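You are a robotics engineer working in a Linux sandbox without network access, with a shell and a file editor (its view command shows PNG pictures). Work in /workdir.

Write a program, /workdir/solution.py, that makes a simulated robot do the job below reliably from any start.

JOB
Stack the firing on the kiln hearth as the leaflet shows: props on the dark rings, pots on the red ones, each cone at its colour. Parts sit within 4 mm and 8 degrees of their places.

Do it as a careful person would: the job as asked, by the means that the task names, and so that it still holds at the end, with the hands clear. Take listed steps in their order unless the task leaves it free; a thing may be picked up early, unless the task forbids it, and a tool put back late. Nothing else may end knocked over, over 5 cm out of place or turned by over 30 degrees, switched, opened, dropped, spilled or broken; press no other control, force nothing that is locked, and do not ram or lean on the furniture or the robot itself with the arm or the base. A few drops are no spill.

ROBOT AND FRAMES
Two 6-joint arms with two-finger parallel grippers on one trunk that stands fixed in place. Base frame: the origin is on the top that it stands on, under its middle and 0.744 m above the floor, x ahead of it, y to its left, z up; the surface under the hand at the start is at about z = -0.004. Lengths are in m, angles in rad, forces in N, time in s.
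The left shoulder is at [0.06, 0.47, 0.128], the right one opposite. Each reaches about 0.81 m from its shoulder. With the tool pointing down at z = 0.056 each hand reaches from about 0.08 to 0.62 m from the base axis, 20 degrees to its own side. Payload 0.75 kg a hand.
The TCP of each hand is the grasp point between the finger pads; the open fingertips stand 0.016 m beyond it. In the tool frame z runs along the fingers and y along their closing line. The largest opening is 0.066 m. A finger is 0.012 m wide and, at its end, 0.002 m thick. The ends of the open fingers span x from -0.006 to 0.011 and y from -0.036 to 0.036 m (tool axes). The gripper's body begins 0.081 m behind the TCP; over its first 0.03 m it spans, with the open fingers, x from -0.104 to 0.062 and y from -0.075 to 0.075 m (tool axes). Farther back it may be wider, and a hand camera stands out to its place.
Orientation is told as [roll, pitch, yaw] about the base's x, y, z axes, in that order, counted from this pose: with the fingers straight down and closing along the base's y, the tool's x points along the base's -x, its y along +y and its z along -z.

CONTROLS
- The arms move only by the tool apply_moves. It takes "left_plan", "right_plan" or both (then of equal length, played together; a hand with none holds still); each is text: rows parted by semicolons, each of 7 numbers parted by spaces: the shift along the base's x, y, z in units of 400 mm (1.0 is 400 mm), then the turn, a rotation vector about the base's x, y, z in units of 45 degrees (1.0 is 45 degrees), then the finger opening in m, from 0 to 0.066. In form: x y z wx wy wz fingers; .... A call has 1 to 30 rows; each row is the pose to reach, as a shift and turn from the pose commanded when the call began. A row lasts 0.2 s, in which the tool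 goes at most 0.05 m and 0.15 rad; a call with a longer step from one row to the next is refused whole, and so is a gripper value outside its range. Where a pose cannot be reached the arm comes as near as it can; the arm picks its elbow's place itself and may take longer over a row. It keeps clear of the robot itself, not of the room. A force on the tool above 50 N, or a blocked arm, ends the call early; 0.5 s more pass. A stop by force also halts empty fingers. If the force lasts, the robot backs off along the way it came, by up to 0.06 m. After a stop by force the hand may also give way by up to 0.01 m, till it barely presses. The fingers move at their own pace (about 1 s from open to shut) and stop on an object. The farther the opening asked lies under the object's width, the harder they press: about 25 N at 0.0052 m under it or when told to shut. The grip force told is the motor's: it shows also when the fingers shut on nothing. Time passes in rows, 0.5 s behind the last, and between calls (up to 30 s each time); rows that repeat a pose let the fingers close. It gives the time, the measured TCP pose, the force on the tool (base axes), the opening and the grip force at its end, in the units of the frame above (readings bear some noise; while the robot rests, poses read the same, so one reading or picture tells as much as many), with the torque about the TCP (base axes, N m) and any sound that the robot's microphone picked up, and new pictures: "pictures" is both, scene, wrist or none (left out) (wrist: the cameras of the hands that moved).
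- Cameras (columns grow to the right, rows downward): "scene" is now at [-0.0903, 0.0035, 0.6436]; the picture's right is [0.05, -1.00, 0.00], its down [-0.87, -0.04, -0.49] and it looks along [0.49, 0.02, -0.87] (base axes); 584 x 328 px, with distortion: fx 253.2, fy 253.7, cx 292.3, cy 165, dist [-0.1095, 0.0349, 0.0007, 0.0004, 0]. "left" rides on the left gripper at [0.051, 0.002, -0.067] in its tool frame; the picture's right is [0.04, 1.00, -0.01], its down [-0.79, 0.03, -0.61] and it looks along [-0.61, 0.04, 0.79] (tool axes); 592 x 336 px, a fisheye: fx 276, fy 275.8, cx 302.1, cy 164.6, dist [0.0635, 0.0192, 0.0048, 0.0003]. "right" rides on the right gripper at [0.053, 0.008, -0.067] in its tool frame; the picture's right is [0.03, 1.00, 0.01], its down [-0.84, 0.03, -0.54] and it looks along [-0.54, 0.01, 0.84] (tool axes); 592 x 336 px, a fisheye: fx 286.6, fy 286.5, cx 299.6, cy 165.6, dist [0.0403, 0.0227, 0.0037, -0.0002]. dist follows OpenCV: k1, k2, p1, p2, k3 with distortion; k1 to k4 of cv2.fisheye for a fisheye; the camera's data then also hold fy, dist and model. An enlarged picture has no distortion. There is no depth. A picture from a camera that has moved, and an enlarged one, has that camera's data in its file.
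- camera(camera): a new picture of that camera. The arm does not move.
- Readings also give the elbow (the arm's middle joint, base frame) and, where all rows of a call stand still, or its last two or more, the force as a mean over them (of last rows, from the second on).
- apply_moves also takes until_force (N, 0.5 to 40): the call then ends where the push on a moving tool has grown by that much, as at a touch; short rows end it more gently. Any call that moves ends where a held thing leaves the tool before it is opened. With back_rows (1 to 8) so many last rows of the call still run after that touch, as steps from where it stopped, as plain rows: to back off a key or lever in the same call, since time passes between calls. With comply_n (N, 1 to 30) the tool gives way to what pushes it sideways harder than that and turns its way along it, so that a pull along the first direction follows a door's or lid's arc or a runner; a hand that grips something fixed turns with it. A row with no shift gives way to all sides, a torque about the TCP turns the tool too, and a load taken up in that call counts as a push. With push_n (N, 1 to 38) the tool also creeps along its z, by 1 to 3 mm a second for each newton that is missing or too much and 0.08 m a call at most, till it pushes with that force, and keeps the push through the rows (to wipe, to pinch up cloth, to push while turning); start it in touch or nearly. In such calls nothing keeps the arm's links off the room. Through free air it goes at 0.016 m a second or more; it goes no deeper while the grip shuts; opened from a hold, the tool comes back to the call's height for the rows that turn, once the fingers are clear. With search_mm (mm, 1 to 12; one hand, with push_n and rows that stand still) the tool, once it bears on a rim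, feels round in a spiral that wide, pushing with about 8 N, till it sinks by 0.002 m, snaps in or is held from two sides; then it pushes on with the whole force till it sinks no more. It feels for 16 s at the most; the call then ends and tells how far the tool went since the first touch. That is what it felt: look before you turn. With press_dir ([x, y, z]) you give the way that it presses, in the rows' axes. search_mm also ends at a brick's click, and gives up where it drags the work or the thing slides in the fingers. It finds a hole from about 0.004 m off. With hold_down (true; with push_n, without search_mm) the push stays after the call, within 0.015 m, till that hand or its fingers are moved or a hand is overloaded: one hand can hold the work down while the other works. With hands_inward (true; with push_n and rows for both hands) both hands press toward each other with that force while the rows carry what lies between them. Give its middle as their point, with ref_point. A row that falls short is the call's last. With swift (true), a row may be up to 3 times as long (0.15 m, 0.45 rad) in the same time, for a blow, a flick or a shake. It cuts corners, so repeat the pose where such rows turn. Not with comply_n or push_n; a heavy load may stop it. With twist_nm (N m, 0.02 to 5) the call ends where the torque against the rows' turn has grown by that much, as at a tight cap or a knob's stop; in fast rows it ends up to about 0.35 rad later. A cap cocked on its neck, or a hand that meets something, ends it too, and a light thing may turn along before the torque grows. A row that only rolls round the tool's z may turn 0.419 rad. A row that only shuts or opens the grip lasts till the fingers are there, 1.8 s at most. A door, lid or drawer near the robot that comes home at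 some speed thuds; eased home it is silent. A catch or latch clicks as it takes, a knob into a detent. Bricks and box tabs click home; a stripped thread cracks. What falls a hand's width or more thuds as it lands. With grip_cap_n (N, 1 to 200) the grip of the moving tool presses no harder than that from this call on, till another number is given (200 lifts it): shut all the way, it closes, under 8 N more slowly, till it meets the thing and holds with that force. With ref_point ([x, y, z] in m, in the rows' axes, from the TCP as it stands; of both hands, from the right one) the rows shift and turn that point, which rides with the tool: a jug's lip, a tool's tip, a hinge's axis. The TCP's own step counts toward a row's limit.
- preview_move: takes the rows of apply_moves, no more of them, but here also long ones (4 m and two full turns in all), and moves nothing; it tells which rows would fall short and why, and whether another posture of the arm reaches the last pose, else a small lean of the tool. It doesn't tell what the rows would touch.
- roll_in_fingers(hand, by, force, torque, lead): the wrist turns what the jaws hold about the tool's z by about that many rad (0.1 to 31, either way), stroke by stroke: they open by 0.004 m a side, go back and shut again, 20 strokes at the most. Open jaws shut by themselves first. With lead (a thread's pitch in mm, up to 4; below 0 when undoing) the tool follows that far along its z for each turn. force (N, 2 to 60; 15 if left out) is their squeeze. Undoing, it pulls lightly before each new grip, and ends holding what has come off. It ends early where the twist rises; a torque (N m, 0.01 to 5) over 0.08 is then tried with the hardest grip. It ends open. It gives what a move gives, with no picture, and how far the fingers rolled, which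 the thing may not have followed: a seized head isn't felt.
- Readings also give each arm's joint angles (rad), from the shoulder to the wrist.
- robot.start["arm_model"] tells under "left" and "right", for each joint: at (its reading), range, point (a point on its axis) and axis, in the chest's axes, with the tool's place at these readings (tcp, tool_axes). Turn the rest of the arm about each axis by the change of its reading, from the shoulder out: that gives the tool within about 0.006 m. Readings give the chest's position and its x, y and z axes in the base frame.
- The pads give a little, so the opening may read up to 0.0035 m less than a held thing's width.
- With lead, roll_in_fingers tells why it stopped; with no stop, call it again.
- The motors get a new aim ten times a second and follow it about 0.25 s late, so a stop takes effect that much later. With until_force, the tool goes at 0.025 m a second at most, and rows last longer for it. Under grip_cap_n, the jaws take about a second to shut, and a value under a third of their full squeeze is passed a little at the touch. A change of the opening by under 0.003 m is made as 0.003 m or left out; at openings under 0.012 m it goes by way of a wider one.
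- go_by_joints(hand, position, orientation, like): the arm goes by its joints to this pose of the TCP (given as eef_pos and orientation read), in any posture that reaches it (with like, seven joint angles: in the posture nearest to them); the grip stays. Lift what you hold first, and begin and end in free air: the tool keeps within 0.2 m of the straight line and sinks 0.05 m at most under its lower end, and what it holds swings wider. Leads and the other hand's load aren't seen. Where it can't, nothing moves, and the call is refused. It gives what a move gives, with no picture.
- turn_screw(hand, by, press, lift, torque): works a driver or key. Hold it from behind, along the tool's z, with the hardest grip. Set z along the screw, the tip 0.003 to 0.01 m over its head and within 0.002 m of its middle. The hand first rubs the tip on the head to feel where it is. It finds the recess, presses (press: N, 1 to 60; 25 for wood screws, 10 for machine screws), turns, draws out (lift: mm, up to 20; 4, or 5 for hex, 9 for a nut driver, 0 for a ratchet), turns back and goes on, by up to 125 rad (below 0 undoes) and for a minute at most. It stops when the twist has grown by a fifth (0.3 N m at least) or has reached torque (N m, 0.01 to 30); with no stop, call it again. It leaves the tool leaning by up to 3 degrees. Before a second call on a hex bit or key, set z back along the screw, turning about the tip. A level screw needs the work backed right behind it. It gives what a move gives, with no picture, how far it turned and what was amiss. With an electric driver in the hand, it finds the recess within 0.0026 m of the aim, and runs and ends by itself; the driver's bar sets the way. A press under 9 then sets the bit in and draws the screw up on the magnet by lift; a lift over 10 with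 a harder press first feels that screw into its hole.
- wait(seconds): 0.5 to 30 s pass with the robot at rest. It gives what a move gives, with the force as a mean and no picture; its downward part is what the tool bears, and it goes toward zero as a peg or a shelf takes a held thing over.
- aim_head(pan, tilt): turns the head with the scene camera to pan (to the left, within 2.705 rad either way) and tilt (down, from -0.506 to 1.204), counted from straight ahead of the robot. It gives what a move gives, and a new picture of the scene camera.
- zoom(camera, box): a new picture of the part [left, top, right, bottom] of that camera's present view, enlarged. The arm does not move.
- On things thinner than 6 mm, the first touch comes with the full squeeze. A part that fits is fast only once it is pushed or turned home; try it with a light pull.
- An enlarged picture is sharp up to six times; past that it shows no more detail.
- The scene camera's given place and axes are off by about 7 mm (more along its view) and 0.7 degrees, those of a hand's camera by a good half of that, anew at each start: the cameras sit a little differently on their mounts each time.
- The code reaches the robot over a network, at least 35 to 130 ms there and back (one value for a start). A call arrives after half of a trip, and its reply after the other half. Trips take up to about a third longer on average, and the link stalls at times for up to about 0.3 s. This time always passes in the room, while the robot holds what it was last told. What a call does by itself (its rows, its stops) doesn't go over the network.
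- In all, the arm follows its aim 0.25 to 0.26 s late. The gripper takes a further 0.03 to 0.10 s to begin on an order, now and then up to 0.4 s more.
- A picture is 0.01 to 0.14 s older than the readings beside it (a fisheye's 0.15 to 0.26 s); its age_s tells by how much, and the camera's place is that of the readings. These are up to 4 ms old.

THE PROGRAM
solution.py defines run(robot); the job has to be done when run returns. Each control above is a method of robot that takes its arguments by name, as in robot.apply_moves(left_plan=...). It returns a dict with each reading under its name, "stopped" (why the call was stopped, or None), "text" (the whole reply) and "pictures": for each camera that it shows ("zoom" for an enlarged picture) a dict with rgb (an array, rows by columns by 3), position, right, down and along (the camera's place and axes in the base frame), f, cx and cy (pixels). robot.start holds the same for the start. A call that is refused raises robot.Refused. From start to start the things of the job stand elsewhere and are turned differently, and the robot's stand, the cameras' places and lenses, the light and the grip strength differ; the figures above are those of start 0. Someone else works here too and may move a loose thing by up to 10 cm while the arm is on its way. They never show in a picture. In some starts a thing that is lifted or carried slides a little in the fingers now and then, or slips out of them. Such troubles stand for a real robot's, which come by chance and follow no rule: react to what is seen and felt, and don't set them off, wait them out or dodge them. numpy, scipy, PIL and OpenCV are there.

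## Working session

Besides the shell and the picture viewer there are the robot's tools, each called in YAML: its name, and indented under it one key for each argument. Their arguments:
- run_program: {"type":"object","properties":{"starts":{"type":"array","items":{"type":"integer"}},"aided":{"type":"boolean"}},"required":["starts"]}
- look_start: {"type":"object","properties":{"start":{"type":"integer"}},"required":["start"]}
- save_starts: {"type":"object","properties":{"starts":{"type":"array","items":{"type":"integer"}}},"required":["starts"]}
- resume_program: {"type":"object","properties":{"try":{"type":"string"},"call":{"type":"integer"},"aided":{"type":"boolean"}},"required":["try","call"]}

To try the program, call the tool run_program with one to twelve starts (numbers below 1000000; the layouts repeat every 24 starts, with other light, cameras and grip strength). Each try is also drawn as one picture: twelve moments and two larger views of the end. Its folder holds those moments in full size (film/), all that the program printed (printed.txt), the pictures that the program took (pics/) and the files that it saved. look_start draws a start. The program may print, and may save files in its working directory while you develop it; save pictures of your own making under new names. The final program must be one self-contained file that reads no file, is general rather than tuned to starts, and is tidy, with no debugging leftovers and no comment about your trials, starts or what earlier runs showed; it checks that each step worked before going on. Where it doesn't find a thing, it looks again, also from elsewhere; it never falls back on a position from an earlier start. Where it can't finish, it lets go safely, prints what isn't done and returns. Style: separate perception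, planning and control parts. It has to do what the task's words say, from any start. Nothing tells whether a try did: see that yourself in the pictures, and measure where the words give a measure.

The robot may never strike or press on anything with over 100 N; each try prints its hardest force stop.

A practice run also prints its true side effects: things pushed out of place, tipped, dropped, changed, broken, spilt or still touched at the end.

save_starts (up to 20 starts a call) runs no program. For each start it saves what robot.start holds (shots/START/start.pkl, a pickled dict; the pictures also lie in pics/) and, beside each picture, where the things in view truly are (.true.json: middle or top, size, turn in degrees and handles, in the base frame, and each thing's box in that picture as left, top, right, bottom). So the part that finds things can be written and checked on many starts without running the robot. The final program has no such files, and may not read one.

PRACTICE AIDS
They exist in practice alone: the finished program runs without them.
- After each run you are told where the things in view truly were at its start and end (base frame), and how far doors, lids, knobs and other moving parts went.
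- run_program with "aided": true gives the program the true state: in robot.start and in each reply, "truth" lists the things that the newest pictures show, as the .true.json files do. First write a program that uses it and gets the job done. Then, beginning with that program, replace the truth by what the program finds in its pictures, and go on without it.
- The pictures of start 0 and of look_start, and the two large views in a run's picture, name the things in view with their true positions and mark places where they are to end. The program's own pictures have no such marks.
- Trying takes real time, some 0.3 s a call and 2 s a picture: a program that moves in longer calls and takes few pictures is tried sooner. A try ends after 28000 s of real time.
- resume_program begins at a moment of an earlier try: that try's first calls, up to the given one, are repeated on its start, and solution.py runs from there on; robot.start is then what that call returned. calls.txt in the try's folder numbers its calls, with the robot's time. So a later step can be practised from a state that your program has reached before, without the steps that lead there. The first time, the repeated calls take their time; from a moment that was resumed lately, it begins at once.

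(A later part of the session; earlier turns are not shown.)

```bash
cd /workdir && cat src/20_vision.py src/21_finding.py
```

```text
# ======================================================================================
# Perception: pictures, and shapes fitted to their edges
# ======================================================================================

def colour_features(rgb):
    """Log brightness and two colour differences, which shadows hardly change."""
    log = np.log(np.asarray(rgb, np.float32) + 14)
    return log @ np.float32([[0.3, 1, 0.5], [0.55, -1, 0.5], [0.15, 0, -1]])


class View:
    """A picture without distortion, and the pose of its camera (x right, y down, z ahead)."""

    def __init__(self, rgb, focal, centre, camera):
        self.rgb, self.focal, self.centre, self.camera = rgb, focal, np.array(centre), camera
        self.size = np.array(rgb.shape[1::-1])
        self.features = colour_features(rgb)
        self.smooth = cv2.GaussianBlur(rgb.astype(np.float32), (0, 0), 0.7)
        self.edge_maps = {}

    def edges(self, shrink):
        if shrink not in self.edge_maps:
            self.edge_maps[shrink] = EdgeMap(self.features, shrink)
        return self.edge_maps[shrink]

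    def pixels(self, local):
        """Where points, given in the camera's frame, appear."""
        return local[..., :2] / np.maximum(local[..., 2:], 1e-4) * self.focal + self.centre

    def project(self, points):
        return self.pixels(apply(inverse(self.camera), points))

    def contains(self, pixels, border=2):
        return ((pixels >= border) & (pixels <= self.size - 1 - border)).all(-1)

    def on_level(self, pixels, z):
        """The points at a height that pixels show."""
        rays = (pixels - self.centre) / self.focal @ self.camera[:3, :2].T + self.camera[:3, 2]
        return self.camera[:3, 3] + rays * (z - self.camera[2, 3]) / rays[..., 2:]

    def sample(self, pixels):
        grid = np.float32(pixels).reshape(len(pixels), -1, 2)
        values = cv2.remap(self.smooth, grid, None, cv2.INTER_LINEAR, borderMode=cv2.BORDER_REPLICATE)
        return values.reshape(pixels.shape[:-1] + (3,))


def hidden(points, shape, placement, slack=0.8 * MM):
    """Which points lie behind a shape; points and placement are in the camera's frame."""
    result = np.zeros(len(points), bool)
    middle = apply(placement, shape.middle)
    near = np.flatnonzero(length(np.cross(unit(points), middle)) < 1.1 * shape.extent)
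    if len(near) == 0:
        return result
    a, b, c = np.moveaxis(apply(placement, shape.triangles), 1, 0)
    normals = np.cross(b - a, c - a)
    offsets = (normals * a).sum(1)
    front = offsets < 0
    a, b, c, normals, offsets = a[front], b[front], c[front], normals[front], offsets[front]
    rays = points[near] * (1 - slack / length(points[near]))[:, None]
    inside = rays @ normals.T < offsets
    for start, end in ((a, b), (b, c), (c, a)):
        inside &= rays @ np.cross(start, end).T <= 0
    result[near] = inside.any(1)
    return result


class Outline:
    """The edge samples of a shape that a view should show, and where it does show them."""

    def __init__(self, view, shape, placement, screens=(), limit=320):
        """placement, and the (shape, placement) pairs in screens, are in the camera's frame."""
        chosen = shape.outline(inverse(placement)[:3, 3])
        everything = max(len(chosen), 1)
        local = apply(placement, shape.points[chosen])
        chosen = chosen[(local[:, 2] > 0.01) & view.contains(view.pixels(local))]
        in_frame = len(chosen) / everything
        if len(chosen) > limit:
            chosen = chosen[np.linspace(0, len(chosen) - 1, limit).astype(int)]
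        chosen = chosen[~hidden(apply(placement, shape.points[chosen]), shape, placement)]
        unscreened = max(len(chosen), 1)
        for screen in screens:
            chosen = chosen[~hidden(apply(placement, shape.points[chosen]), *screen)]
        self.view, self.points = view, shape.points[chosen]
        self.exposure = in_frame * len(chosen) / unscreened
        local = apply(placement, self.points)
        self.expected = view.pixels(local)
        tangents = shape.tangents[chosen]
        self.along = unit(view.pixels(apply(placement, self.points + 0.1 * MM * tangents)) - self.expected)
        self.across = self.along[:, ::-1] * [1, -1]
        breadth = np.cross(tangents, shape.normals[chosen, 0]) * shape.widths[chosen, None]
        beside = view.pixels(apply(placement, self.points + breadth)) - self.expected
        self.widths = np.abs((beside * self.across).sum(1))
        self.seen, self.weights = self.expected, np.zeros(len(chosen))

    def match(self, reach):
        """Look for each sample's edge or line up to so many pixels to either side."""
        if len(self.points) == 0:
            return self
        step = 0.5 if reach < 8 else 1.0
        is_line = self.widths > 0
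        gaps = np.round(np.where(is_line, np.maximum(1.6, 0.9 * self.widths), 1.0) / step).astype(int)
        span = int(reach / step) + 1
        offsets = np.arange(-span - gaps.max(), span + gaps.max() + 1) * step
        middle = self.expected[:, None] + offsets[:, None] * self.across[:, None]
        profile = sum(self.view.sample(middle + side * self.along[:, None]) for side in (-1.5, 0, 1.5)) / 3
        rows = np.arange(len(profile))[:, None]
        columns = np.arange(2 * span + 1) + gaps.max()
        here, before, after = (profile[rows, columns + side * gaps[:, None]] for side in (0, -1, 1))
        level = here.mean(1, keepdims=True) + 14
        mix = np.float32([[0.3, 1, 0.5], [0.55, -1, 0.5], [0.15, 0, -1]])
        border = length((after - before) / level @ mix)
        ridge = length((after + before - 2 * here) / level @ mix) / 2 - 0.3 * border
        strength = np.where(is_line[:, None], ridge, border)
        left, peak, right = strength[:, :-2], strength[:, 1:-1], strength[:, 2:]
        places = offsets[columns][1:-1]
        merit = np.sqrt(np.clip(peak, 0, 0.4)) * np.exp(-0.7 * (places / reach) ** 2)
        merit *= (peak >= left) & (peak > right)
        best = (rows[:, 0], merit.argmax(1))
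        bend = np.minimum(left[best] - 2 * peak[best] + right[best], -1e-6)
        found = places[best[1]] + step * np.clip(0.5 * (left[best] - right[best]) / bend, -1, 1)
        self.seen = self.expected + found[:, None] * self.across
        self.weights = np.clip((peak[best] - 0.025) / 0.06, 0, 1) * (merit[best] > 0)
        return self

    def misses(self, placement):
        """How far, in pixels, each sample lies from its edge at a placement."""
        return ((self.view.pixels(apply(placement, self.points)) - self.seen) * self.across).sum(1)

    def support(self, placement, tolerance=1.5):
        """The share of the samples that lie on an edge."""
        if len(self.points) < 12:
            return 0.0
        return float(np.mean((np.abs(self.misses(placement)) < tolerance) * np.minimum(2 * self.weights, 1)))


def adjust(outlines, placements, values, spread, softness, rounds=3):
    """Robust least squares for values, whose prior is zero with the given spread.

    placements(values) gives one placement for each outline."""
    values, spread = np.array(values, float), np.asarray(spread, float)
    weights = np.concatenate([outline.weights for outline in outlines])

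    def misses(trial):
        return np.concatenate([o.misses(p) for o, p in zip(outlines, placements(trial))])

    for _ in range(rounds):
        now = misses(values)
        slopes = np.stack([(misses(values + 1e-3 * row) - now) / 1e-3 for row in np.diag(spread)], 1)
        trust = weights / (1 + (now / softness) ** 2) ** 2 / (2 * softness) ** 2
        curvature = slopes.T @ (slopes * trust[:, None]) + np.eye(len(values))
        values -= spread * np.linalg.solve(curvature, slopes.T @ (trust * now) + values / spread)
    return values


def fit(targets, placements, spread, reaches):
    """Fit values so that shapes lie on the edges in views; targets holds (view, shape, screens)."""
    values = np.zeros(len(spread))
    for reach in reaches:
        outlines = [Outline(view, shape, placement, screens).match(reach)
                    for (view, shape, screens), placement in zip(targets, placements(values))]
        values = adjust(outlines, placements, values, spread, max(0.4 * reach, 0.8))
    return values


def merge(views, camera, focal, low, high):
    """Join views taken from one place into that of a camera turned as given."""
    size = tuple(np.round((np.array(high) - low) * focal).astype(int))
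    centre = -np.array(low) * focal
    lens = np.array([[focal, 0, centre[0]], [0, focal, centre[1]], [0, 0, 1]])
    total, share = np.zeros(size[::-1] + (3,), np.float32), np.zeros(size[::-1], np.float32)
    for view in views:
        own = np.array([[view.focal, 0, view.centre[0]], [0, view.focal, view.centre[1]], [0, 0, 1]])
        warp = lens @ camera[:3, :3].T @ view.camera[:3, :3] @ inverse(own)
        ramps = [np.minimum(np.arange(n), np.arange(n)[::-1]) for n in view.size[::-1]]
        weight = cv2.warpPerspective(np.float32(np.outer(*ramps)), warp, size)
        total += weight[..., None] * cv2.warpPerspective(view.rgb, warp, size, flags=cv2.INTER_CUBIC,
                                                         borderMode=cv2.BORDER_REPLICATE)
        share += weight
    return View(np.uint8(total / np.maximum(share, 1e-6)[..., None] + 0.5), focal, centre, camera)


class EdgeMap:
    """A shrunken view's edge strength by direction, for sliding outlines over it."""

    DIRECTIONS = 12

    def __init__(self, features, shrink):
        self.shrink = shrink
        small = cv2.resize(features, None, fx=1 / shrink, fy=1 / shrink, interpolation=cv2.INTER_AREA)
        small = cv2.GaussianBlur(small, (0, 0), 0.6)
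        dx, dy = (cv2.Scharr(small, cv2.CV_32F, *order, scale=1 / 16) for order in ((1, 0), (0, 1)))
        xx, xy, yy = (np.einsum('ijk,ijk->ij', a, b) for a, b in ((dx, dx), (dx, dy), (dy, dy)))
        maps = []
        for angle in np.arange(self.DIRECTIONS) * np.pi / self.DIRECTIONS:
            c, s = float(np.cos(angle)), float(np.sin(angle))
            across = c * c * xx + 2 * c * s * xy + s * s * yy
            strength = np.maximum(np.sqrt(np.abs(across)) - 2.5 * np.sqrt(np.abs(xx + yy - across)) - 0.01, 0)
            strength = cv2.dilate(strength / (strength + 0.07), np.ones((3, 3)))
            maps.append(np.uint8(255 * cv2.GaussianBlur(strength, (0, 0), 0.7)))
        self.maps = np.array(maps)

    def slide(self, outline, reach):
        """The outline's score for every shift up to reach pixels, and those shifts."""
        span = int(np.ceil(reach / self.shrink))
        steps = np.arange(-span, span + 1) * self.shrink
        scores = np.zeros((len(steps), len(steps)), np.float32)
        angles = np.arctan2(outline.across[:, 1], outline.across[:, 0])
        directions = np.round(angles * self.DIRECTIONS / np.pi).astype(int) % self.DIRECTIONS
        corners = np.round((outline.expected + 0.5) / self.shrink - 0.5).astype(int) - span
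        for direction, (u, v) in zip(directions, corners):
            patch = self.maps[direction, max(v, 0):v + len(steps), max(u, 0):u + len(steps)]
            scores[max(-v, 0):, max(-u, 0):][:patch.shape[0], :patch.shape[1]] += patch
        return scores / 255 / max(len(corners), 20), np.dstack(np.meshgrid(steps, steps))
COLOUR_SPREAD = np.float32([0.5, 0.075, 0.12])
LOOKING_DOWN = np.array([[0.0, -1, 0], [-1, 0, 0], [0, 0, -1]])
FOUND = 0.6


def likeness(features, colour):
    """From 1 for the very colour down to 0 for quite another."""
    spread = COLOUR_SPREAD * np.float32([1, 1 + abs(colour[1]), 1 + abs(colour[2])])
    return np.exp(-0.5 * (((features - np.float32(colour)) / spread) ** 2).sum(-1))


def best(things):
    return max(things, key=lambda thing: thing.score)


def overlap(first, second):
    """Whether two finds claim the same room."""
    return any(a.shape.distance(apply(inverse(a.pose) @ b.pose, [b.shape.middle, 7 * MM * UP])).min() < 5 * MM
               for a, b in ((first, second), (second, first)))


def on_open_table(points):
    """Which points lie over the table, between the arms or ahead of them."""
    x, y = points[..., 0], np.abs(points[..., 1])
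    return (x > -0.12) & (x < 0.75) & (y < 0.64) & ((x > 0.13) | (y < 0.36))


def standing(kind, shape, point, z):
    """Guesses at a thing that stands upright at a point, one for each way it may be turned."""
    count = 1 if kind.round else int(14 + 350 * shape.radius)
    return [Thing(kind, shape, upright(*point[:2], z, yaw)) for yaw in all_round(count)]


class Finder:
    """Finds things in one view. white is that camera's colour of the hearth's top, and
    screens are the things that may stand in the way."""

    def __init__(self, view, white=None, screens=()):
        self.view, self.white, self.to_camera = view, white, inverse(view.camera)
        self.screens = [(thing.shape, self.to_camera @ thing.pose) for thing in screens]

    def density(self, thing):
        """Pixels per metre at a thing."""
        return self.view.focal / max(apply(self.to_camera, thing.middle)[2], 0.03)

    def outline(self, thing, limit=320):
        return Outline(self.view, thing.shape, self.to_camera @ thing.pose, self.screens, limit)

    def colour(self, thing, points=None):
        """The median colour features of what shows of a thing, or None."""
        placement = self.to_camera @ thing.pose
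        points = apply(placement, thing.shape.skin if points is None else points)
        points = points[(points[:, 2] > 0.01) & self.view.contains(self.view.pixels(points))]
        for screen in [(thing.shape, placement), *self.screens]:
            points = points[~hidden(points, *screen)]
        u, v = np.round(self.view.pixels(points)).astype(int).T
        return np.median(self.view.features[v, u], 0) if len(points) >= 4 else None

    def scored(self, thing):
        """The thing with a score for how well its edges and its colour agree with the view."""
        tolerance = max(1.0, 0.5 * MM * self.density(thing))
        outline, colour = self.outline(thing).match(1.5 * tolerance + 0.5), self.colour(thing)
        if colour is None:
            return replace(thing, score=0.0)
        agreement = 1.0 if self.white is None else likeness(colour - self.white, thing.kind.colour)
        support = outline.support(self.to_camera @ thing.pose, tolerance)
        return replace(thing, score=support * min(1, 3 * agreement, 3 * outline.exposure))

    def slide(self, thing, reach, grain, free=False):
        """The thing shifted by reach at most to where its edges fit best: at its height,
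        or across the line of sight if it is free."""
        density = self.density(thing)
        edges = self.view.edges(max(1.0, round(2 * grain * density) / 2))
        scores, shifts = edges.slide(self.outline(thing, 130), reach * density)
        peak = np.unravel_index(scores.argmax(), scores.shape)
        if free:
            offset = self.view.camera[:3, :2] @ shifts[peak] / density
        else:
            anchor = thing.pose[:3, 3] if thing.kind is LEAFLET else thing.middle
            offset = self.view.on_level(self.view.project(anchor) + shifts[peak], anchor[2]) - anchor
        return replace(thing, pose=shifted(thing.pose, offset), score=scores[peak])

    def refine(self, thing, reach, depth=3 * MM, slope=0.0, shift=0.02, spin=0.2):
        """The thing fitted to the edges within reach. The other arguments tell how uncertain
        its distance, tilt, place on the level and turn about the vertical are."""
        ray = unit(thing.middle - self.view.camera[:3, 3])
        spin *= not (thing.kind.round and abs(thing.pose[2, 2]) > 0.95)

        def moved(values):
            return thing.moved(np.r_[np.r_[values[:2], 0] + values[2] * ray, values[3:]])

        reaches = np.geomspace(max(reach * self.density(thing), 3), 2, 5)
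        values = fit([(self.view, thing.shape, self.screens)], lambda v: [self.to_camera @ moved(v).pose],
                     np.maximum([shift, shift, depth, slope, slope, spin], 1e-5), reaches)
        return self.scored(moved(values))

    def near(self, guesses, reach, depth=3 * MM, slope=0.0, free=False):
        """The best match for one of several guesses at a thing, each shifted by reach at most."""
        grain = 0.7 * MM + guesses[0].shape.extent / 45
        found = sorted((self.slide(guess, reach, grain, free) for guess in guesses), key=lambda t: -t.score)
        turns = [0] if len(guesses) == 1 or free else np.array([-2, 0, 2]) / (14 + 350 * found[0].shape.radius)
        found = [best(self.slide(thing.moved([0, 0, 0, 0, 0, angle]), 4 * grain, 0.7 * grain, free)
                      for angle in turns) for thing in found[:1 + len(found) // 4][:5]]
        return best(self.refine(thing, 2.5 * grain, depth, slope) for thing in found)

    def shelf(self, guesses, reach):
        """Like near(), for a shelf, which may lie with one end off its rack."""
        found = self.near(guesses, reach, 8 * MM, 0.1)
        level = replace(found, pose=upright(*found.pose[:3, 3], yaw_of(found.pose)))
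        tilts = [] if found.score > 0.85 else product((-0.08, 0, 0.08), repeat=2)
        return best([found] + [self.near([level.moved([0, 0, 0, x, y, 0])], 0.01, 8 * MM, 0.1) for x, y in tilts])

    def displacement(self, things, pivot, reach, shift, spin):
        """How things, taken as one, seem moved about a point; and how well they then fit."""
        def motion(values):
            return nudged(pose(pivot), values) @ pose(-pivot)

        reaches = np.geomspace(max(reach * self.view.focal / length(pivot - self.view.camera[:3, 3]), 3), 2, 5)
        values = fit([(self.view, thing.shape, self.screens) for thing in things],
                     lambda v: self.to_camera @ motion(v) @ np.array([thing.pose for thing in things]),
                     [shift] * 3 + [0.004, 0.004, spin], reaches)
        return motion(values), self.scored(replace(things[0], pose=motion(values) @ things[0].pose)).score

    def seeds(self, kind, level, height, backdrop, count):
        """Points at a height where the picture has a patch of the kind's colour that no
        screen above the level accounts for."""
        small = cv2.resize(self.view.features, None, fx=0.25, fy=0.25, interpolation=cv2.INTER_AREA) - self.white
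        own = likeness(small, kind.colour) * (1 - likeness(small, backdrop) ** 2)
        pixels = np.dstack(np.mgrid[:own.shape[0], :own.shape[1]][::-1]) * 4 + 1.5
        places = self.view.on_level(pixels, height)
        own *= on_open_table(places) & (apply(self.to_camera, places)[..., 2] > 0)
        for shape, placement in self.screens:
            corners = apply(placement, shape.hull)
            if corners[:, 2].min() > 0.01 and apply(self.view.camera, corners)[:, 2].max() > level + 3 * MM:
                cv2.fillConvexPoly(own, cv2.convexHull(np.int32(self.view.pixels(corners) / 4)), 0)
        size = 6 * MM * self.view.focal / max(self.view.camera[2, 3] - height, 0.1) / 4
        patches = cv2.GaussianBlur(own, (0, 0), size) - cv2.GaussianBlur(own, (0, 0), 5 * size)
        points = []
        while len(points) < count and patches.max() > 0.06:
            v, u = np.unravel_index(patches.argmax(), patches.shape)
            cv2.circle(patches, (int(u), int(v)), int(4 * size) + 1, 0, -1)
            points.append(places[v, u])
        return points


def find_hearth(view):
    """The hearth on a table at height zero, and the size of things against their nominal one."""
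    sizes = {hearth_shape(scale): scale for scale in (0.89, 0.94, 0.99, 1.04, 1.09)}
    hearth = best(Finder(view).near(standing(HEARTH, shape, (0.36, 0), 0), 0.3, 0.03, 0.02) for shape in sizes)
    eye = view.camera[:3, 3]
    stretch = eye[2] / (eye[2] - hearth.pose[2, 3])
    scale, position = sizes[hearth.shape] * stretch, eye + (hearth.pose[:3, 3] - eye) * stretch
    return Thing(HEARTH, hearth_shape(scale), upright(*position, yaw_of(hearth.pose)), hearth.score), scale


def find_leaflet(view, hearth):
    finder = Finder(view, screens=[hearth])
    x, y, z = hearth.pose[:3, 3]
    shapes, place = [leaflet_shape(width) for width in range(380, 490, 10)], (x + 0.2, y, z)
    for widths, reach in ((shapes[2::3], 0.2), (shapes[2::3], 0.05), (shapes, 0.02)):
        board = best(finder.slide(Thing(LEAFLET, shape, upright(*place, yaw * DEG)), reach, 3 * MM + reach / 50)
                     for shape in widths for yaw in range(-114, -65, 2))
        place = board.pose[:3, 3]
    return board


def level_camera(view, things):
    """Tilt a view's camera, and shift the things, so that they all stand on one level."""
    centre, start = things[0].middle, view.camera

    def camera(values):
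        return nudged(pose(centre), [0, 0, 0, *values[:2], 0]) @ pose(-centre) @ start

    def poses(values):
        return [nudged(thing.pose, [x, y, 0, 0, 0, yaw])
                for thing, (x, y, yaw) in zip(things, values[2:].reshape(-1, 3))]

    spread = [0.02, 0.02] + [value for thing in things for value in (0.01, 0.01, 1e-4 if thing.kind.round else 0.05)]
    values = fit([(view, thing.shape, ()) for thing in things],
                 lambda v: inverse(camera(v)) @ np.array(poses(v)), spread, (6, 4, 3, 2))
    view.camera = camera(values)
    for thing, fitted in zip(things, poses(values)):
        thing.pose = fitted


def locate_camera(view, things, screens, reach):
    """A view's true camera pose from known things that lie up to reach (an angle) off
    in the picture, and the share of their edges that agree with it."""
    edges, trials = view.edges(3), []
    for roll, advance in product(np.linspace(-0.6, 0.6, 9) * reach, np.linspace(-0.12, 0.12, 5) * reach):
        camera = view.camera @ pose((0, 0, advance), rot_z(roll))
        outlines = [Outline(view, thing.shape, inverse(camera) @ thing.pose, screens, int(1300 * thing.shape.extent))
                    for thing in things[:5]]
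        slides = [edges.slide(outline, reach * view.focal) for outline in outlines]
        scores = sum(score * max(len(outline.points), 20) for outline, (score, _) in zip(outlines, slides))
        peak = np.unravel_index(scores.argmax(), scores.shape)
        distance = apply(inverse(camera), things[0].middle)[2]
        trials.append((scores[peak], camera @ pose(np.r_[-slides[0][1][peak] / view.focal * distance, 0])))
    start = max(trials, key=lambda trial: trial[0])[1]

    def placements(values):
        return inverse(nudged(start, values)) @ np.array([thing.pose for thing in things])

    values = fit([(view, thing.shape, screens) for thing in things], placements,
                 [0.02] * 3 + [0.08] * 3, (16, 14, 12, 10, 8, 6, 4, 3, 2))
    outlines = [(Outline(view, thing.shape, placement, screens).match(2.5), placement)
                for thing, placement in zip(things, placements(values))]
    agreeing = sum(outline.support(placement) * len(outline.points) for outline, placement in outlines)
    return nudged(start, values), agreeing / max(sum(len(outline.points) for outline, _ in outlines), 150)


def locate_mount(view, mount, opening):
    """Where a camera truly sits on its hand, from the fingertips in its view, or None."""
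    fingers = np.array([pose((0, side * opening / 2, 0)) for side in SIDES])
    edges, trials = view.edges(2), []
    for advance in np.arange(-10, 11, 2) * MM:
        camera = mount @ pose((0, 0, advance))
        for reach in (0.15, 0.06, 0.03):
            slides = [edges.slide(Outline(view, shape, placement), reach * view.focal)
                      for shape, placement in zip(FINGER_TIPS, inverse(camera) @ fingers)]
            scores = slides[0][0] + slides[1][0]
            peak = np.unravel_index(scores.argmax(), scores.shape)
            camera = camera @ pose(np.r_[-slides[0][1][peak] / view.focal * length(mount[:3, 3]), 0])
        trials.append((scores[peak], camera))
    start = max(trials, key=lambda trial: trial[0])[1]
    values = fit([(view, shape, ()) for shape in FINGER_TIPS], lambda v: inverse(nudged(start, v)) @ fingers,
                 [5 * MM] * 3 + [0.006] * 3, (12, 10, 8, 6, 4, 3, 2))
    support = [Outline(view, shape, placement).match(2.5).support(placement)
               for shape, placement in zip(FINGER_TIPS, inverse(nudged(start, values)) @ fingers)]
    return nudged(start, values) if min(support) > 0.75 else None
```

```bash
cd /workdir && cat src/10_shapes.py src/11_parts.py dev/debug.py dev/dry.py dev/logs.py build.py
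```

```text
# ======================================================================================
# Shapes: what the things look like (drawn in millimetres at their nominal size)
# ======================================================================================

class Shape:
    """A polygon mesh, with sample points on every edge that a camera may see."""

    def __init__(self, faces, marks=(), plain=(), scale=1.0, spacing=2.0):
        """faces: convex polygons, anticlockwise from outside; plain: polygons whose edges
        are not looked for; marks: (closed path, outward normal, line width or 0 for a border)."""
        size = scale * MM
        polygons = [np.array(p, float) for p in list(faces) + list(plain)]
        self.triangles = size * np.array(
            [[p[0], p[i], p[i + 1]] for p in polygons for i in range(1, len(p) - 1)])
        sides = np.cross(self.triangles[:, 1] - self.triangles[:, 0],
                         self.triangles[:, 2] - self.triangles[:, 0])
        self.skin = scatter(self.triangles, length(sides), 160)
        self.triangles = self.triangles[length(sides) > 1e-10]
        corners = self.triangles.reshape(-1, 3)
        hull = ConvexHull(corners)
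        self.hull, self.planes = corners[hull.vertices], np.unique(hull.equations.round(5), axis=0)
        self.middle = (corners.min(0) + corners.max(0)) / 2
        self.half = np.ptp(corners, axis=0) / 2
        self.extent = length(corners - self.middle).max()
        self.radius = length(corners[:, :2]).max()
        self.height = corners[:, 2].max()
        rows = []
        for a, b, first, second, crease, width in self._edges(polygons[:len(faces)], marks):
            count = max(1, round(length(b - a) / spacing))
            rows += [np.r_[(a + (b - a) * (i + 0.5) / count) * size, unit(b - a),
                           first, second, crease, width * size] for i in range(count)]
        rows = np.array(rows).reshape(-1, 14)
        self.points, self.tangents = rows[:, 0:3], rows[:, 3:6]
        self.normals = rows[:, 6:12].reshape(-1, 2, 3)
        self.crease, self.widths = rows[:, 12] > 0, rows[:, 13]

    @staticmethod
    def _edges(faces, marks):
        shared = {}
        for face in faces:
            following = np.roll(face, -1, 0)
            normal = unit(np.cross(face, following).sum(0))
            for a, b in zip(face, following):
                if length(b - a) > 1e-6:
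                    key = frozenset((tuple(np.round(a, 5)), tuple(np.round(b, 5))))
                    shared.setdefault(key, (a, b, []))[2].append(normal)
        for a, b, normals in shared.values():
            sharp = normals[0] @ normals[-1] < np.cos(50 * DEG)
            yield a, b, normals[0], normals[-1], sharp, 0.0
        for path, normal, width in marks:
            for a, b, n in zip(path, np.roll(path, -1, 0), np.broadcast_to(normal, path.shape)):
                yield a, b, n, n, True, width

    def outline(self, eye):
        """Indices of the edge samples that face an eye, given in the shape's frame."""
        facing = np.einsum('nkj,nj->nk', self.normals, eye - self.points) > 0
        return np.flatnonzero(np.where(self.crease, facing.any(1), facing[:, 0] != facing[:, 1]))

    def distance(self, points):
        """About how far points, given in the shape's frame, lie outside its hull."""
        return (points @ self.planes[:, :3].T + self.planes[:, 3]).max(-1)


def scatter(triangles, areas, count):
    """Points spread evenly over triangles."""
    steps = np.arange(count) + 0.5
    a, b, c = np.moveaxis(triangles[np.searchsorted(np.cumsum(areas) / areas.sum(), steps / count)], 1, 0)
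    outward, sideways = np.sqrt(steps * 0.7549 % 1)[:, None], (steps * 0.5698 % 1)[:, None]
    return a + outward * (b - a + sideways * (c - b))


def circle(radius, z, x=0.0, y=0.0, count=28):
    angles = all_round(count)
    return np.c_[x + radius * np.cos(angles), y + radius * np.sin(angles), np.full(count, z)]


def trapezium(depth, back, front, z, x=0.0, y=0.0):
    """Four corners, 'back' wide at the low end of x and 'front' wide at the high end."""
    return np.array([[x - depth / 2, y - back / 2, z], [x + depth / 2, y - front / 2, z],
                     [x + depth / 2, y + front / 2, z], [x - depth / 2, y + back / 2, z]])


def rectangle(size_x, size_y, z, x=0.0, y=0.0):
    return trapezium(size_x, size_y, size_y, z, x, y)


def walls(lower, upper):
    return list(np.stack([lower, np.roll(lower, -1, 0), np.roll(upper, -1, 0), upper], 1))


def block(lower, upper):
    return walls(lower, upper) + [lower[::-1], upper]


def lathe(profile):
    rings = [circle(radius, z) for radius, z in profile]
    return [face for lower, upper in zip(rings, rings[1:]) for face in walls(lower, upper)]


def pierced(outer, holes, axis):
    """A level four-cornered face cut into convex pieces around a row of holes along an axis."""
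    outer, holes = np.roll(outer, -axis, 0), [np.roll(hole, -axis, 0) for hole in holes]
    low = [outer[0]] + [corner for hole in holes for corner in hole[[0, 1]]] + [outer[1]]
    high = [outer[3]] + [corner for hole in holes for corner in hole[[3, 2]]] + [outer[2]]
    pieces = [[low[i], low[i + 1], high[i + 1], high[i]] for i in range(0, len(low), 2)]
    for row, order in ((low, 1), (high, -1)):
        rim = np.array(row)
        rim[:, 1 - axis] = row[0][1 - axis]
        pieces += [[rim[i], rim[i + 1], row[i + 1], row[i]][::order] for i in range(len(row) - 1)]
    return pieces
# The hearth and the shelves have x toward their single dark ring.
PROP_SPOTS = [(-102, 44), (-102, -44), (102, 0)]
CUP_SPOTS = [(-38, 36), (38, 36), (-38, -36), (38, -36)]
VASE_SPOTS = [(-63, 0), (63, 0)]
JAR_SPOT, HOLDER_SPOT = (74, 0), (-80, 0)
SOCKET_SPOTS = [(0, 34), (0, 0), (0, -34)]
HEARTH_TOP, SHELF_TOP, HOLDER_TOP, SOCKET_FLOOR, TAB_X = 45, 9, 13, 7.3, 13.65
SHORT_PROP, TALL_PROP, JAR_TOP, LID_PLUG = 50, 66, 38, 7
PAINT = 1.6
LEAFLET_LEAN = 30 * DEG


def rings(spots, radius, z):
    return [(circle(radius, z, x, y, 40), UP, PAINT) for x, y in spots]


def hearth_shape(scale):
    rim, top = rectangle(290.8, 170.6, HEARTH_TOP - 0.5), rectangle(289.8, 169.6, HEARTH_TOP)
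    marks = rings(PROP_SPOTS, 14.6, HEARTH_TOP) + rings(CUP_SPOTS, 23, HEARTH_TOP)
    faces = walls(rim - 8 * UP, rim) + walls(rim, top) + [top]
    return Shape(faces, marks, block(rectangle(298, 178, 0), rim - 8 * UP), scale, 6)


def shelf_shape(marks, scale):
    top = rectangle(240, 125, SHELF_TOP)
    slots = [rectangle(24, 44, SHELF_TOP, x) for x in (-27, 27)]
    inside = pierced(top, slots, 0) + [face for slot in slots for face in walls(slot, slot * [1, 1, 0])]
    borders = [(path, UP, 0) for path in slots + [top]]
    return Shape(block(top * [1, 1, 0], top)[:-1], marks + borders, inside, scale, 5)


def beige_shelf_shape(scale):
    return shelf_shape(rings(PROP_SPOTS, 14.6, SHELF_TOP) + rings(VASE_SPOTS, 20, SHELF_TOP), scale)


def grey_shelf_shape(scale):
    frame = (rectangle(40, 110, SHELF_TOP, *HOLDER_SPOT), UP, PAINT)
    return shelf_shape(rings([JAR_SPOT], 26, SHELF_TOP) + [frame], scale)


def prop_shape(height):
    return lambda scale: Shape(lathe([(0, 0), (13, 0.5), (13, height - 0.9), (5.8, height), (5.8, 1)]),
                               scale=scale)


def pot_shape(foot, profile, hollow):
    """A pot whose glaze begins at the first point of its profile."""
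    glaze = circle(profile[0][0] + 0.05, profile[0][1])
    mark = (glaze, unit(unit(glaze * [1, 1, 0]) - 0.3 * UP), 0)
    return lambda scale: Shape(lathe([(0, 0), (foot, 0)] + profile), [mark],
                               lathe(profile[-1:] + hollow), scale, 2.5)


cup_shape = pot_shape(16.1, [(18.7, 6), (21, 13.3), (22, 40), (18.5, 40), (18.3, 14)], [(13, 6), (0, 6)])
jar_shape = pot_shape(21, [(23.2, 5.6), (24.8, 10), (25, 38), (21, 38), (21, 10)], [(16, 6), (0, 6)])
vase_shape = pot_shape(14.6, [(17.5, 6.8), (18.8, 11.3), (19, 30), (11.1, 44.5), (10.3, 51.4), (13, 56),
                              (11.3, 58), (7, 48)], [(7, 8), (0, 8)])


def lid_shape(scale):
    return Shape(lathe([(0, LID_PLUG), (25, LID_PLUG), (25, 10), (7, 14), (8.2, 22), (6, 27), (0, 27)]),
                 plain=lathe([(0, 0), (19, 0), (19, LID_PLUG)]), scale=scale)


def holder_shape(scale):
    top = rectangle(36, 106, HOLDER_TOP)
    mouths, floors = ([trapezium(19.6, 21.6, 14.7, z, *spot) for spot in SOCKET_SPOTS[::-1]]
                      for z in (HOLDER_TOP, SOCKET_FLOOR))
    tabs = [rectangle(5.2, 16.1, HOLDER_TOP, TAB_X, y) for _, y in SOCKET_SPOTS]
    borders = [(path, UP, 0) for path in [top] + mouths + floors + tabs]
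    return Shape(block(top * [1, 1, 0], top)[:-1], borders, pierced(top, mouths, 1), scale)


def cone_shape(scale):
    def triangle(back, front, half, z):
        return np.array([[back, -half, z], [front, 0, z], [back, half, z]])

    foot = block(trapezium(18, 20, 13, 0), trapezium(18, 20, 13, 14.4))
    spike = block(triangle(-7.5, 8, 8.55, 14.4), triangle(5, 8.55, 2.05, 58.2))
    return Shape(foot + spike, scale=scale, spacing=1.2)


def leaflet_shape(width):
    """The leaflet's board, which leans back toward its own +y."""
    slope = np.array([0, np.sin(LEAFLET_LEAN), np.cos(LEAFLET_LEAN)])
    face = np.array([[side * width / 2, 0, 0] + rise * slope
                     for side, rise in ((-1, 0), (1, 0), (1, 330), (-1, 330))])
    return Shape([], [(face, np.cross([1, 0, 0], slope), 0)], block(face + [0, 80, 0], face), spacing=4)
# ---- development hooks (not part of the final program) ----
import pickle as _pk, time as _tm, traceback as _tb
np.set_printoptions(precision=2, suppress=True, linewidth=220)
class _D: job = None; n = 0; t = 0; notes = None; log = None; truth = None; k = 0; replay = False; pic = 0
def note(*a):
    print('[%d t%.0f c%.0f]' % (_D.n, _D.t, _tm.process_time()), *a, file=_D.notes, flush=True)
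def _strip(r):
    r = dict(r); r['pictures'] = {c: {k: v for k, v in p.items() if k != 'rgb'} for c, p in (r.get('pictures') or {}).items()}; return r
def _snap():
    j = _D.job; w = j and j.world
    if not w: return None
    return dict(scale=w.scale, white=w.white, backdrop=w.backdrop, hearth=w.hearth.pose, leaflet=(w.leaflet.shape.half[0] * 2000, w.leaflet.pose),
                parts=[(p.kind.name, p.pose, p.score) for p in w.parts], rack=[(p.kind.name, p.pose) for p in w.rack], head=j.head.pose,
                arms=[dict(shoulder=a.linkage.shoulder, offsets=a.linkage.offsets, mount=a.mount, white=a.white, state=_strip(a.state)) for a in j.arms])
class _Rec:
    def __init__(s, r): s.r = r; s.start = r.start; s.Refused = r.Refused; _pk.dump((0, 'start', {}, _strip(r.start), None), _D.log)
    def __getattr__(s, name):
        def call(**k):
            _D.n += 1; r = getattr(s.r, name)(**k); _D.t = r.get('t', _D.t)
            if r.get('truth'): _D.truth = r['truth']
            if name == 'zoom': _D.pic = _D.n
            _pk.dump((_D.n, name, k, _strip(r), _snap() if name == 'zoom' else None), _D.log); _D.log.flush()
            extra = [l for l in r['text'].split('\n') if name != 'zoom' and name != 'camera' and not l.startswith(('t:', 'left_', 'right_', 'chest', 'head')) and 'joints allow' not in l]
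            if r.get('stopped') or extra: note('  !!', r.get('stopped'), str(extra)[:200])
            return r
        return call
def _hook(owner, name, after=None, before=None):
    glob = isinstance(owner, dict); f = owner[name] if glob else getattr(owner, name)
    def g(*a, **k):
        b = before(*a, **k) if before else None
        r = f(*a, **k)
        if after: after(r, b, *a, **k)
        return r
    if glob: owner[name] = g
    else: setattr(owner, name, g)
def _st(a, b): s = step_between(a, b); return '%s %s' % ((s[:3] * 1000).round(1), (s[3:] / DEG).round(1))
def _draw(f, things):
    v = f.view
    if v.size[0] > 700: return
    if not hasattr(v, 'im'): v.im = v.rgb[..., ::-1].copy()
    for t in things:
        o = f.outline(t).match(2.5); m = np.abs(o.misses(f.to_camera @ t.pose))
        for p, e, w in zip(o.expected, m, o.weights): cv2.circle(v.im, tuple(np.round(p * 16).astype(int)), 10, (0, 255, 0) if e < 1.5 and w > 0.3 else (0, 0, 255), -1, cv2.LINE_AA, 4)
    cv2.putText(v.im, str(_D.pic), (5, 20), 0, 0.7, (255, 255, 0), 2); cv2.imwrite('o%04d.jpg' % _D.pic, v.im, [1, 88])
def _pp(T): return '%s yaw %.0f tilt %.0f' % ((T[:3, 3] * 1000).round(1), yaw_of(T) / DEG, tilt_of(T) / DEG)
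_hook(Finder, 'near', lambda r, b, f, g, *a, **k: f.view.size[0] < 700 and (note('  near', r.kind.name, '%.2f' % r.score, _st(g[0].pose, r.pose)), _draw(f, [r])))
_hook(Finder, 'displacement', lambda r, b, f, th, pv, *a, **k: (note('  base', th[0].kind.name, '%.2f' % r[1], _st(pose(pv), r[0] @ pose(pv))), _draw(f, [replace(t, pose=r[0] @ t.pose) for t in th])))
_hook(globals(), 'locate_camera', lambda r, b, v, *a: note('  cam %.2f' % r[1], _st(v.camera, r[0])))
_hook(globals(), 'locate_mount', lambda r, b, v, m, o: note('  mount', None if r is None else (apply(inverse(r), PINCH) - apply(inverse(m), PINCH)) * 1000))
def _cal(r, b, w, arms, S, M):
    note('calibrated scale %.4f -> %.4f' % (w.scale, r[2]), 'hearth', _pp(r[1]))
    for a, (l, m) in zip(arms, r[0]):
        e = np.array([step_between(l.hand(s.angles), r[1] @ pose(s.camera[:3, 3] * r[2] / w.scale, s.camera[:3, :3]) @ inverse(m)) for s in S[a]]) * 1000
        note(' ', a.name, len(e), 'off', l.offsets * 1000, 'base', _st(a.nominal.shoulder, l.shoulder), 'pinch', (apply(inverse(m), PINCH) - apply(inverse(a.mount), PINCH)) * 1000, 'res', length(e[:, :3]).round(1), length(e[:, 3:]).round(0))
_hook(globals(), 'calibrate', _cal)
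_hook(Arm, 'glide', lambda r, b, a, goal, *x, **k: note('    glide %.0fmm' % (1000 * length(b[1][:3, 3] - a.linkage.hand(goal)[:3, 3])), ''.join('-+'[i] if m else '.' for i, m in zip(a.rising, np.abs(goal - b[0]) * LEVERS > 0.25 * MM)), ((a.angles - goal) * 1000).round(0), ((a.hand - a.linkage.hand(goal))[:3, 3] * 1000).round(1)), lambda a, *x, **k: (a.angles, a.hand))
_hook(Arm, 'spread', lambda r, b, a, o: note('  spread %.1f -> %.1f force %.0f' % (o * 1000, a.gap * 1000, a.state[a.name + '_grip_force']), _st(b, a.hand)), lambda a, o: a.hand)
_hook(Job, 'carry_out', None, lambda j, m: note('MOVE', m.part.kind.name, m.arm.name, 'seat' if m.seat else 'ASIDE', 'cost %.1f' % m.cost, 'lean %.0f' % (np.arcsin(-m.grip[2, 0]) / DEG), 'from', _pp(m.part.pose), 'to', _pp(m.goal)))
_hook(Job, 'review', lambda r, b, j, parts: note('REVIEW', [(p.kind.name, p in j.world.parts, [_st(j.world.goal(s), p.pose) for s in j.world.seats if j.world.occupant(s) is p]) for p in parts]))
_hook(Job, '__init__', lambda r, b, j, robot: setattr(_D, 'job', j))
_hook(World, '__init__', lambda r, b, w, v: note('WORLD missing', [k.name for k in w.missing()]))
_hook(Trouble, '__init__', lambda r, b, t, m: note('TROUBLE', m))
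_run = run
def run(robot):
    _D.notes = open('notes.txt', 'w'); _D.log = open('log.pkl', 'wb')
    try: _run(_Rec(robot))
    except Exception: note(_tb.format_exc()); print('CRASH', _tb.format_exc()[-300:])
    finally:
        _pk.dump((_D.n, 'end', {}, {}, _snap()), _D.log); _D.log.close(); note('END'); print('calls', _D.n, 'cpu %.0f' % _tm.process_time())
"""Dry run of the planner on surveyed layouts, no robot."""
from geo import *; import sys,time,os
np.set_printoptions(precision=3,suppress=True,linewidth=200)
KINDS={k.name:k for k in SHELVES+SMALL_KINDS}
def world_of(d):
    w=World.__new__(World); w.scale=d['scale']; w.white=d['white']; w.backdrop=d['backdrop']; w.shapes={k:k.build(w.scale) for k in (HEARTH,)+SHELVES+SMALL_KINDS}
    w.hearth=Thing(HEARTH,w.shapes[HEARTH],d['hearth']); w.leaflet=Thing(LEAFLET,leaflet_shape(d['leaflet'][0]),d['leaflet'][1])
    w.parts=[Thing(KINDS[n],w.shapes[KINDS[n]],T,s) for n,T,s in d['parts']]; w.rack=[Thing(KINDS[n],w.shapes[KINDS[n]],T) for n,T in d['rack']]
    w.steps=leaflet_steps(); w.seats=[s for st in w.steps for s in st]; return w
def layout(s):
    f=f'/workdir/dev/world{s}.pkl'
    if not os.path.exists(f):
        log=pickle.load(open(f'/workdir/runs/007_start{s}/log.pkl','rb')); V=[viewof(c) for c in zooms(log,'tile')]
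        c=V[0].camera[:3,3]; M=merge(V,pose(c,LOOKING_DOWN),750,np.array([c[1]-0.7,c[0]-0.85])/c[2],np.array([c[1]+0.66,c[0]+0.1])/c[2]); w=World(M); print(s,'missing',[k.name for k in w.missing()])
        pickle.dump(dict(scale=w.scale,white=w.white,backdrop=w.backdrop,hearth=w.hearth.pose,leaflet=(w.leaflet.shape.half[0]*2000,w.leaflet.pose),parts=[(p.kind.name,p.pose,p.score) for p in w.parts],rack=[(p.kind.name,p.pose) for p in w.rack]),open(f,'wb'))
    return world_of(pickle.load(open(f,'rb')))
class Fake:
    def __init__(s,name,side): s.name=name; s.side=side; s.linkage=s.nominal=Linkage(pose((0.06,side*0.47,0.128))); s.hand=s.rest=pose((0.3,side*0.5,0.28),pointing(0,0)); s.opening=s.gap=0.066; s.n=[]
    @property
    def angles(s): return s.linkage.angles(s.hand)
    def glide(s,q,*a,**k): s.hand=s.linkage.hand(q); s.n.append(round(s.hand[2,3]*100))
def dry(w,verbose):
    j=Job.__new__(Job); j.world=w; j.arms=[Fake('left',1),Fake('right',-1)]; P=j.planner=Planner(w,j.arms); out=[]
    nv=[sum(P.vantage(a,w.hearth.middle,a.side*y,*st) is not None for y,*st in VANTAGES) for a in j.arms]
    try:
      for step in w.steps:
        for _ in range(14):
            seats=j.unfilled(step)
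            if not seats: break
            t0=time.time(); m=P.rescue(seats) or P.next_move(seats); t1=time.time(); a=m.arm; a.n=[]; a.opening=a.gap=P.opening(m.part); out.append(m); p0=m.part.pose[:2,3]
            j.travel(a,backed(m.part.pose@m.grip,STAND_OFF)); a.hand=shifted(m.part.pose@m.grip,HOVER*UP); a.opening=a.gap=P.width(m.part); a.n.append('|')
            g=P.release(a,m.part,m.grip,m.goal); j.travel(a,shifted(g@m.grip,HOVER*UP),m.part,m.grip); m.part.pose=g; a.opening=P.opening(m.part); a.hand=backed(g@m.grip,STAND_OFF); a.n.append('|'); j.travel(a,a.rest)
            if verbose: print('%-12s %-5s %-5s cost %5.1f lean %3.0f'%(m.part.kind.name,a.name,'seat' if m.seat else 'aside',m.cost,np.arcsin(-m.grip[2,0])/DEG),p0,g[:2,3],'%.1fs %.1fs'%(t1-t0,time.time()-t1),*a.n)
        else: raise Trouble('loop')
    except Trouble as t: print('TROUBLE',t,out and out[-1].part.kind.name)
    return nv,len(out),[(m.part.kind.name,round(m.cost)) for m in out if m.cost>(12 if m.seat else 22)]
if __name__=='__main__':
    for s in map(int,sys.argv[1:]): t=time.time(); print(s,*dry(layout(s),len(sys.argv)==2),'%.0fs'%(time.time()-t))
from dry import *
import glob,json
def load(run):
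    f=open(f'/workdir/runs/{run}/log.pkl','rb'); L=[]
    while True:
        try: L.append(pickle.load(f))
        except EOFError: return L
def reading(r,h): return pose(r[h+'_eef_pos'],Rotation.from_euler('xyz',r[h+'_orientation']).as_matrix()@pointing(0,0))
def joints(r,h): s=1 if h=='left' else -1; return np.delete(r[h+'_joint angles'],2)*[-s,1,1,-s,1,-s]
def moves(L,h):
    side=1 if h=='left' else -1; K=Linkage(pose((0.06,side*0.47,0.128))); cmd=None; out=[]
    for n,name,k,r,_ in L:
        if name=='go_by_joints' and k['hand']==h: cmd=pose(k['position'],pointing(0,0))
        if name=='apply_moves' and h+'_plan' in k and cmd is not None:
            rows=np.array([[float(v) for v in x.split()] for x in k[h+'_plan'].split(';')]); C=np.array([nudged(cmd,x[:6]*([0.4]*3+[45*DEG]*3)) for x in rows]); cmd=C[-1]
            out.append(dict(n=n,c=K.angles(cmd),rows=K.angles(C),q=joints(r,h),e=K.angles(reading(r,h)),T=reading(r,h),F=K.hand(joints(r,h)),o=rows[-1,6],gap=r[h+'_opening'],r=r))
            if r['stopped']: cmd=reading(r,h)
    return out
import glob,sys
src='\n\n'.join(open(f).read().rstrip('\n')+'\n' for f in sorted(glob.glob('/workdir/src/*.py')))
open('/workdir/dev/sol.py','w').write(src)
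if sys.argv[1:]!=['-']:
    open('/workdir/solution.py','w').write(src+''.join('\n\n'+open(f).read() for f in sys.argv[1:]))
```

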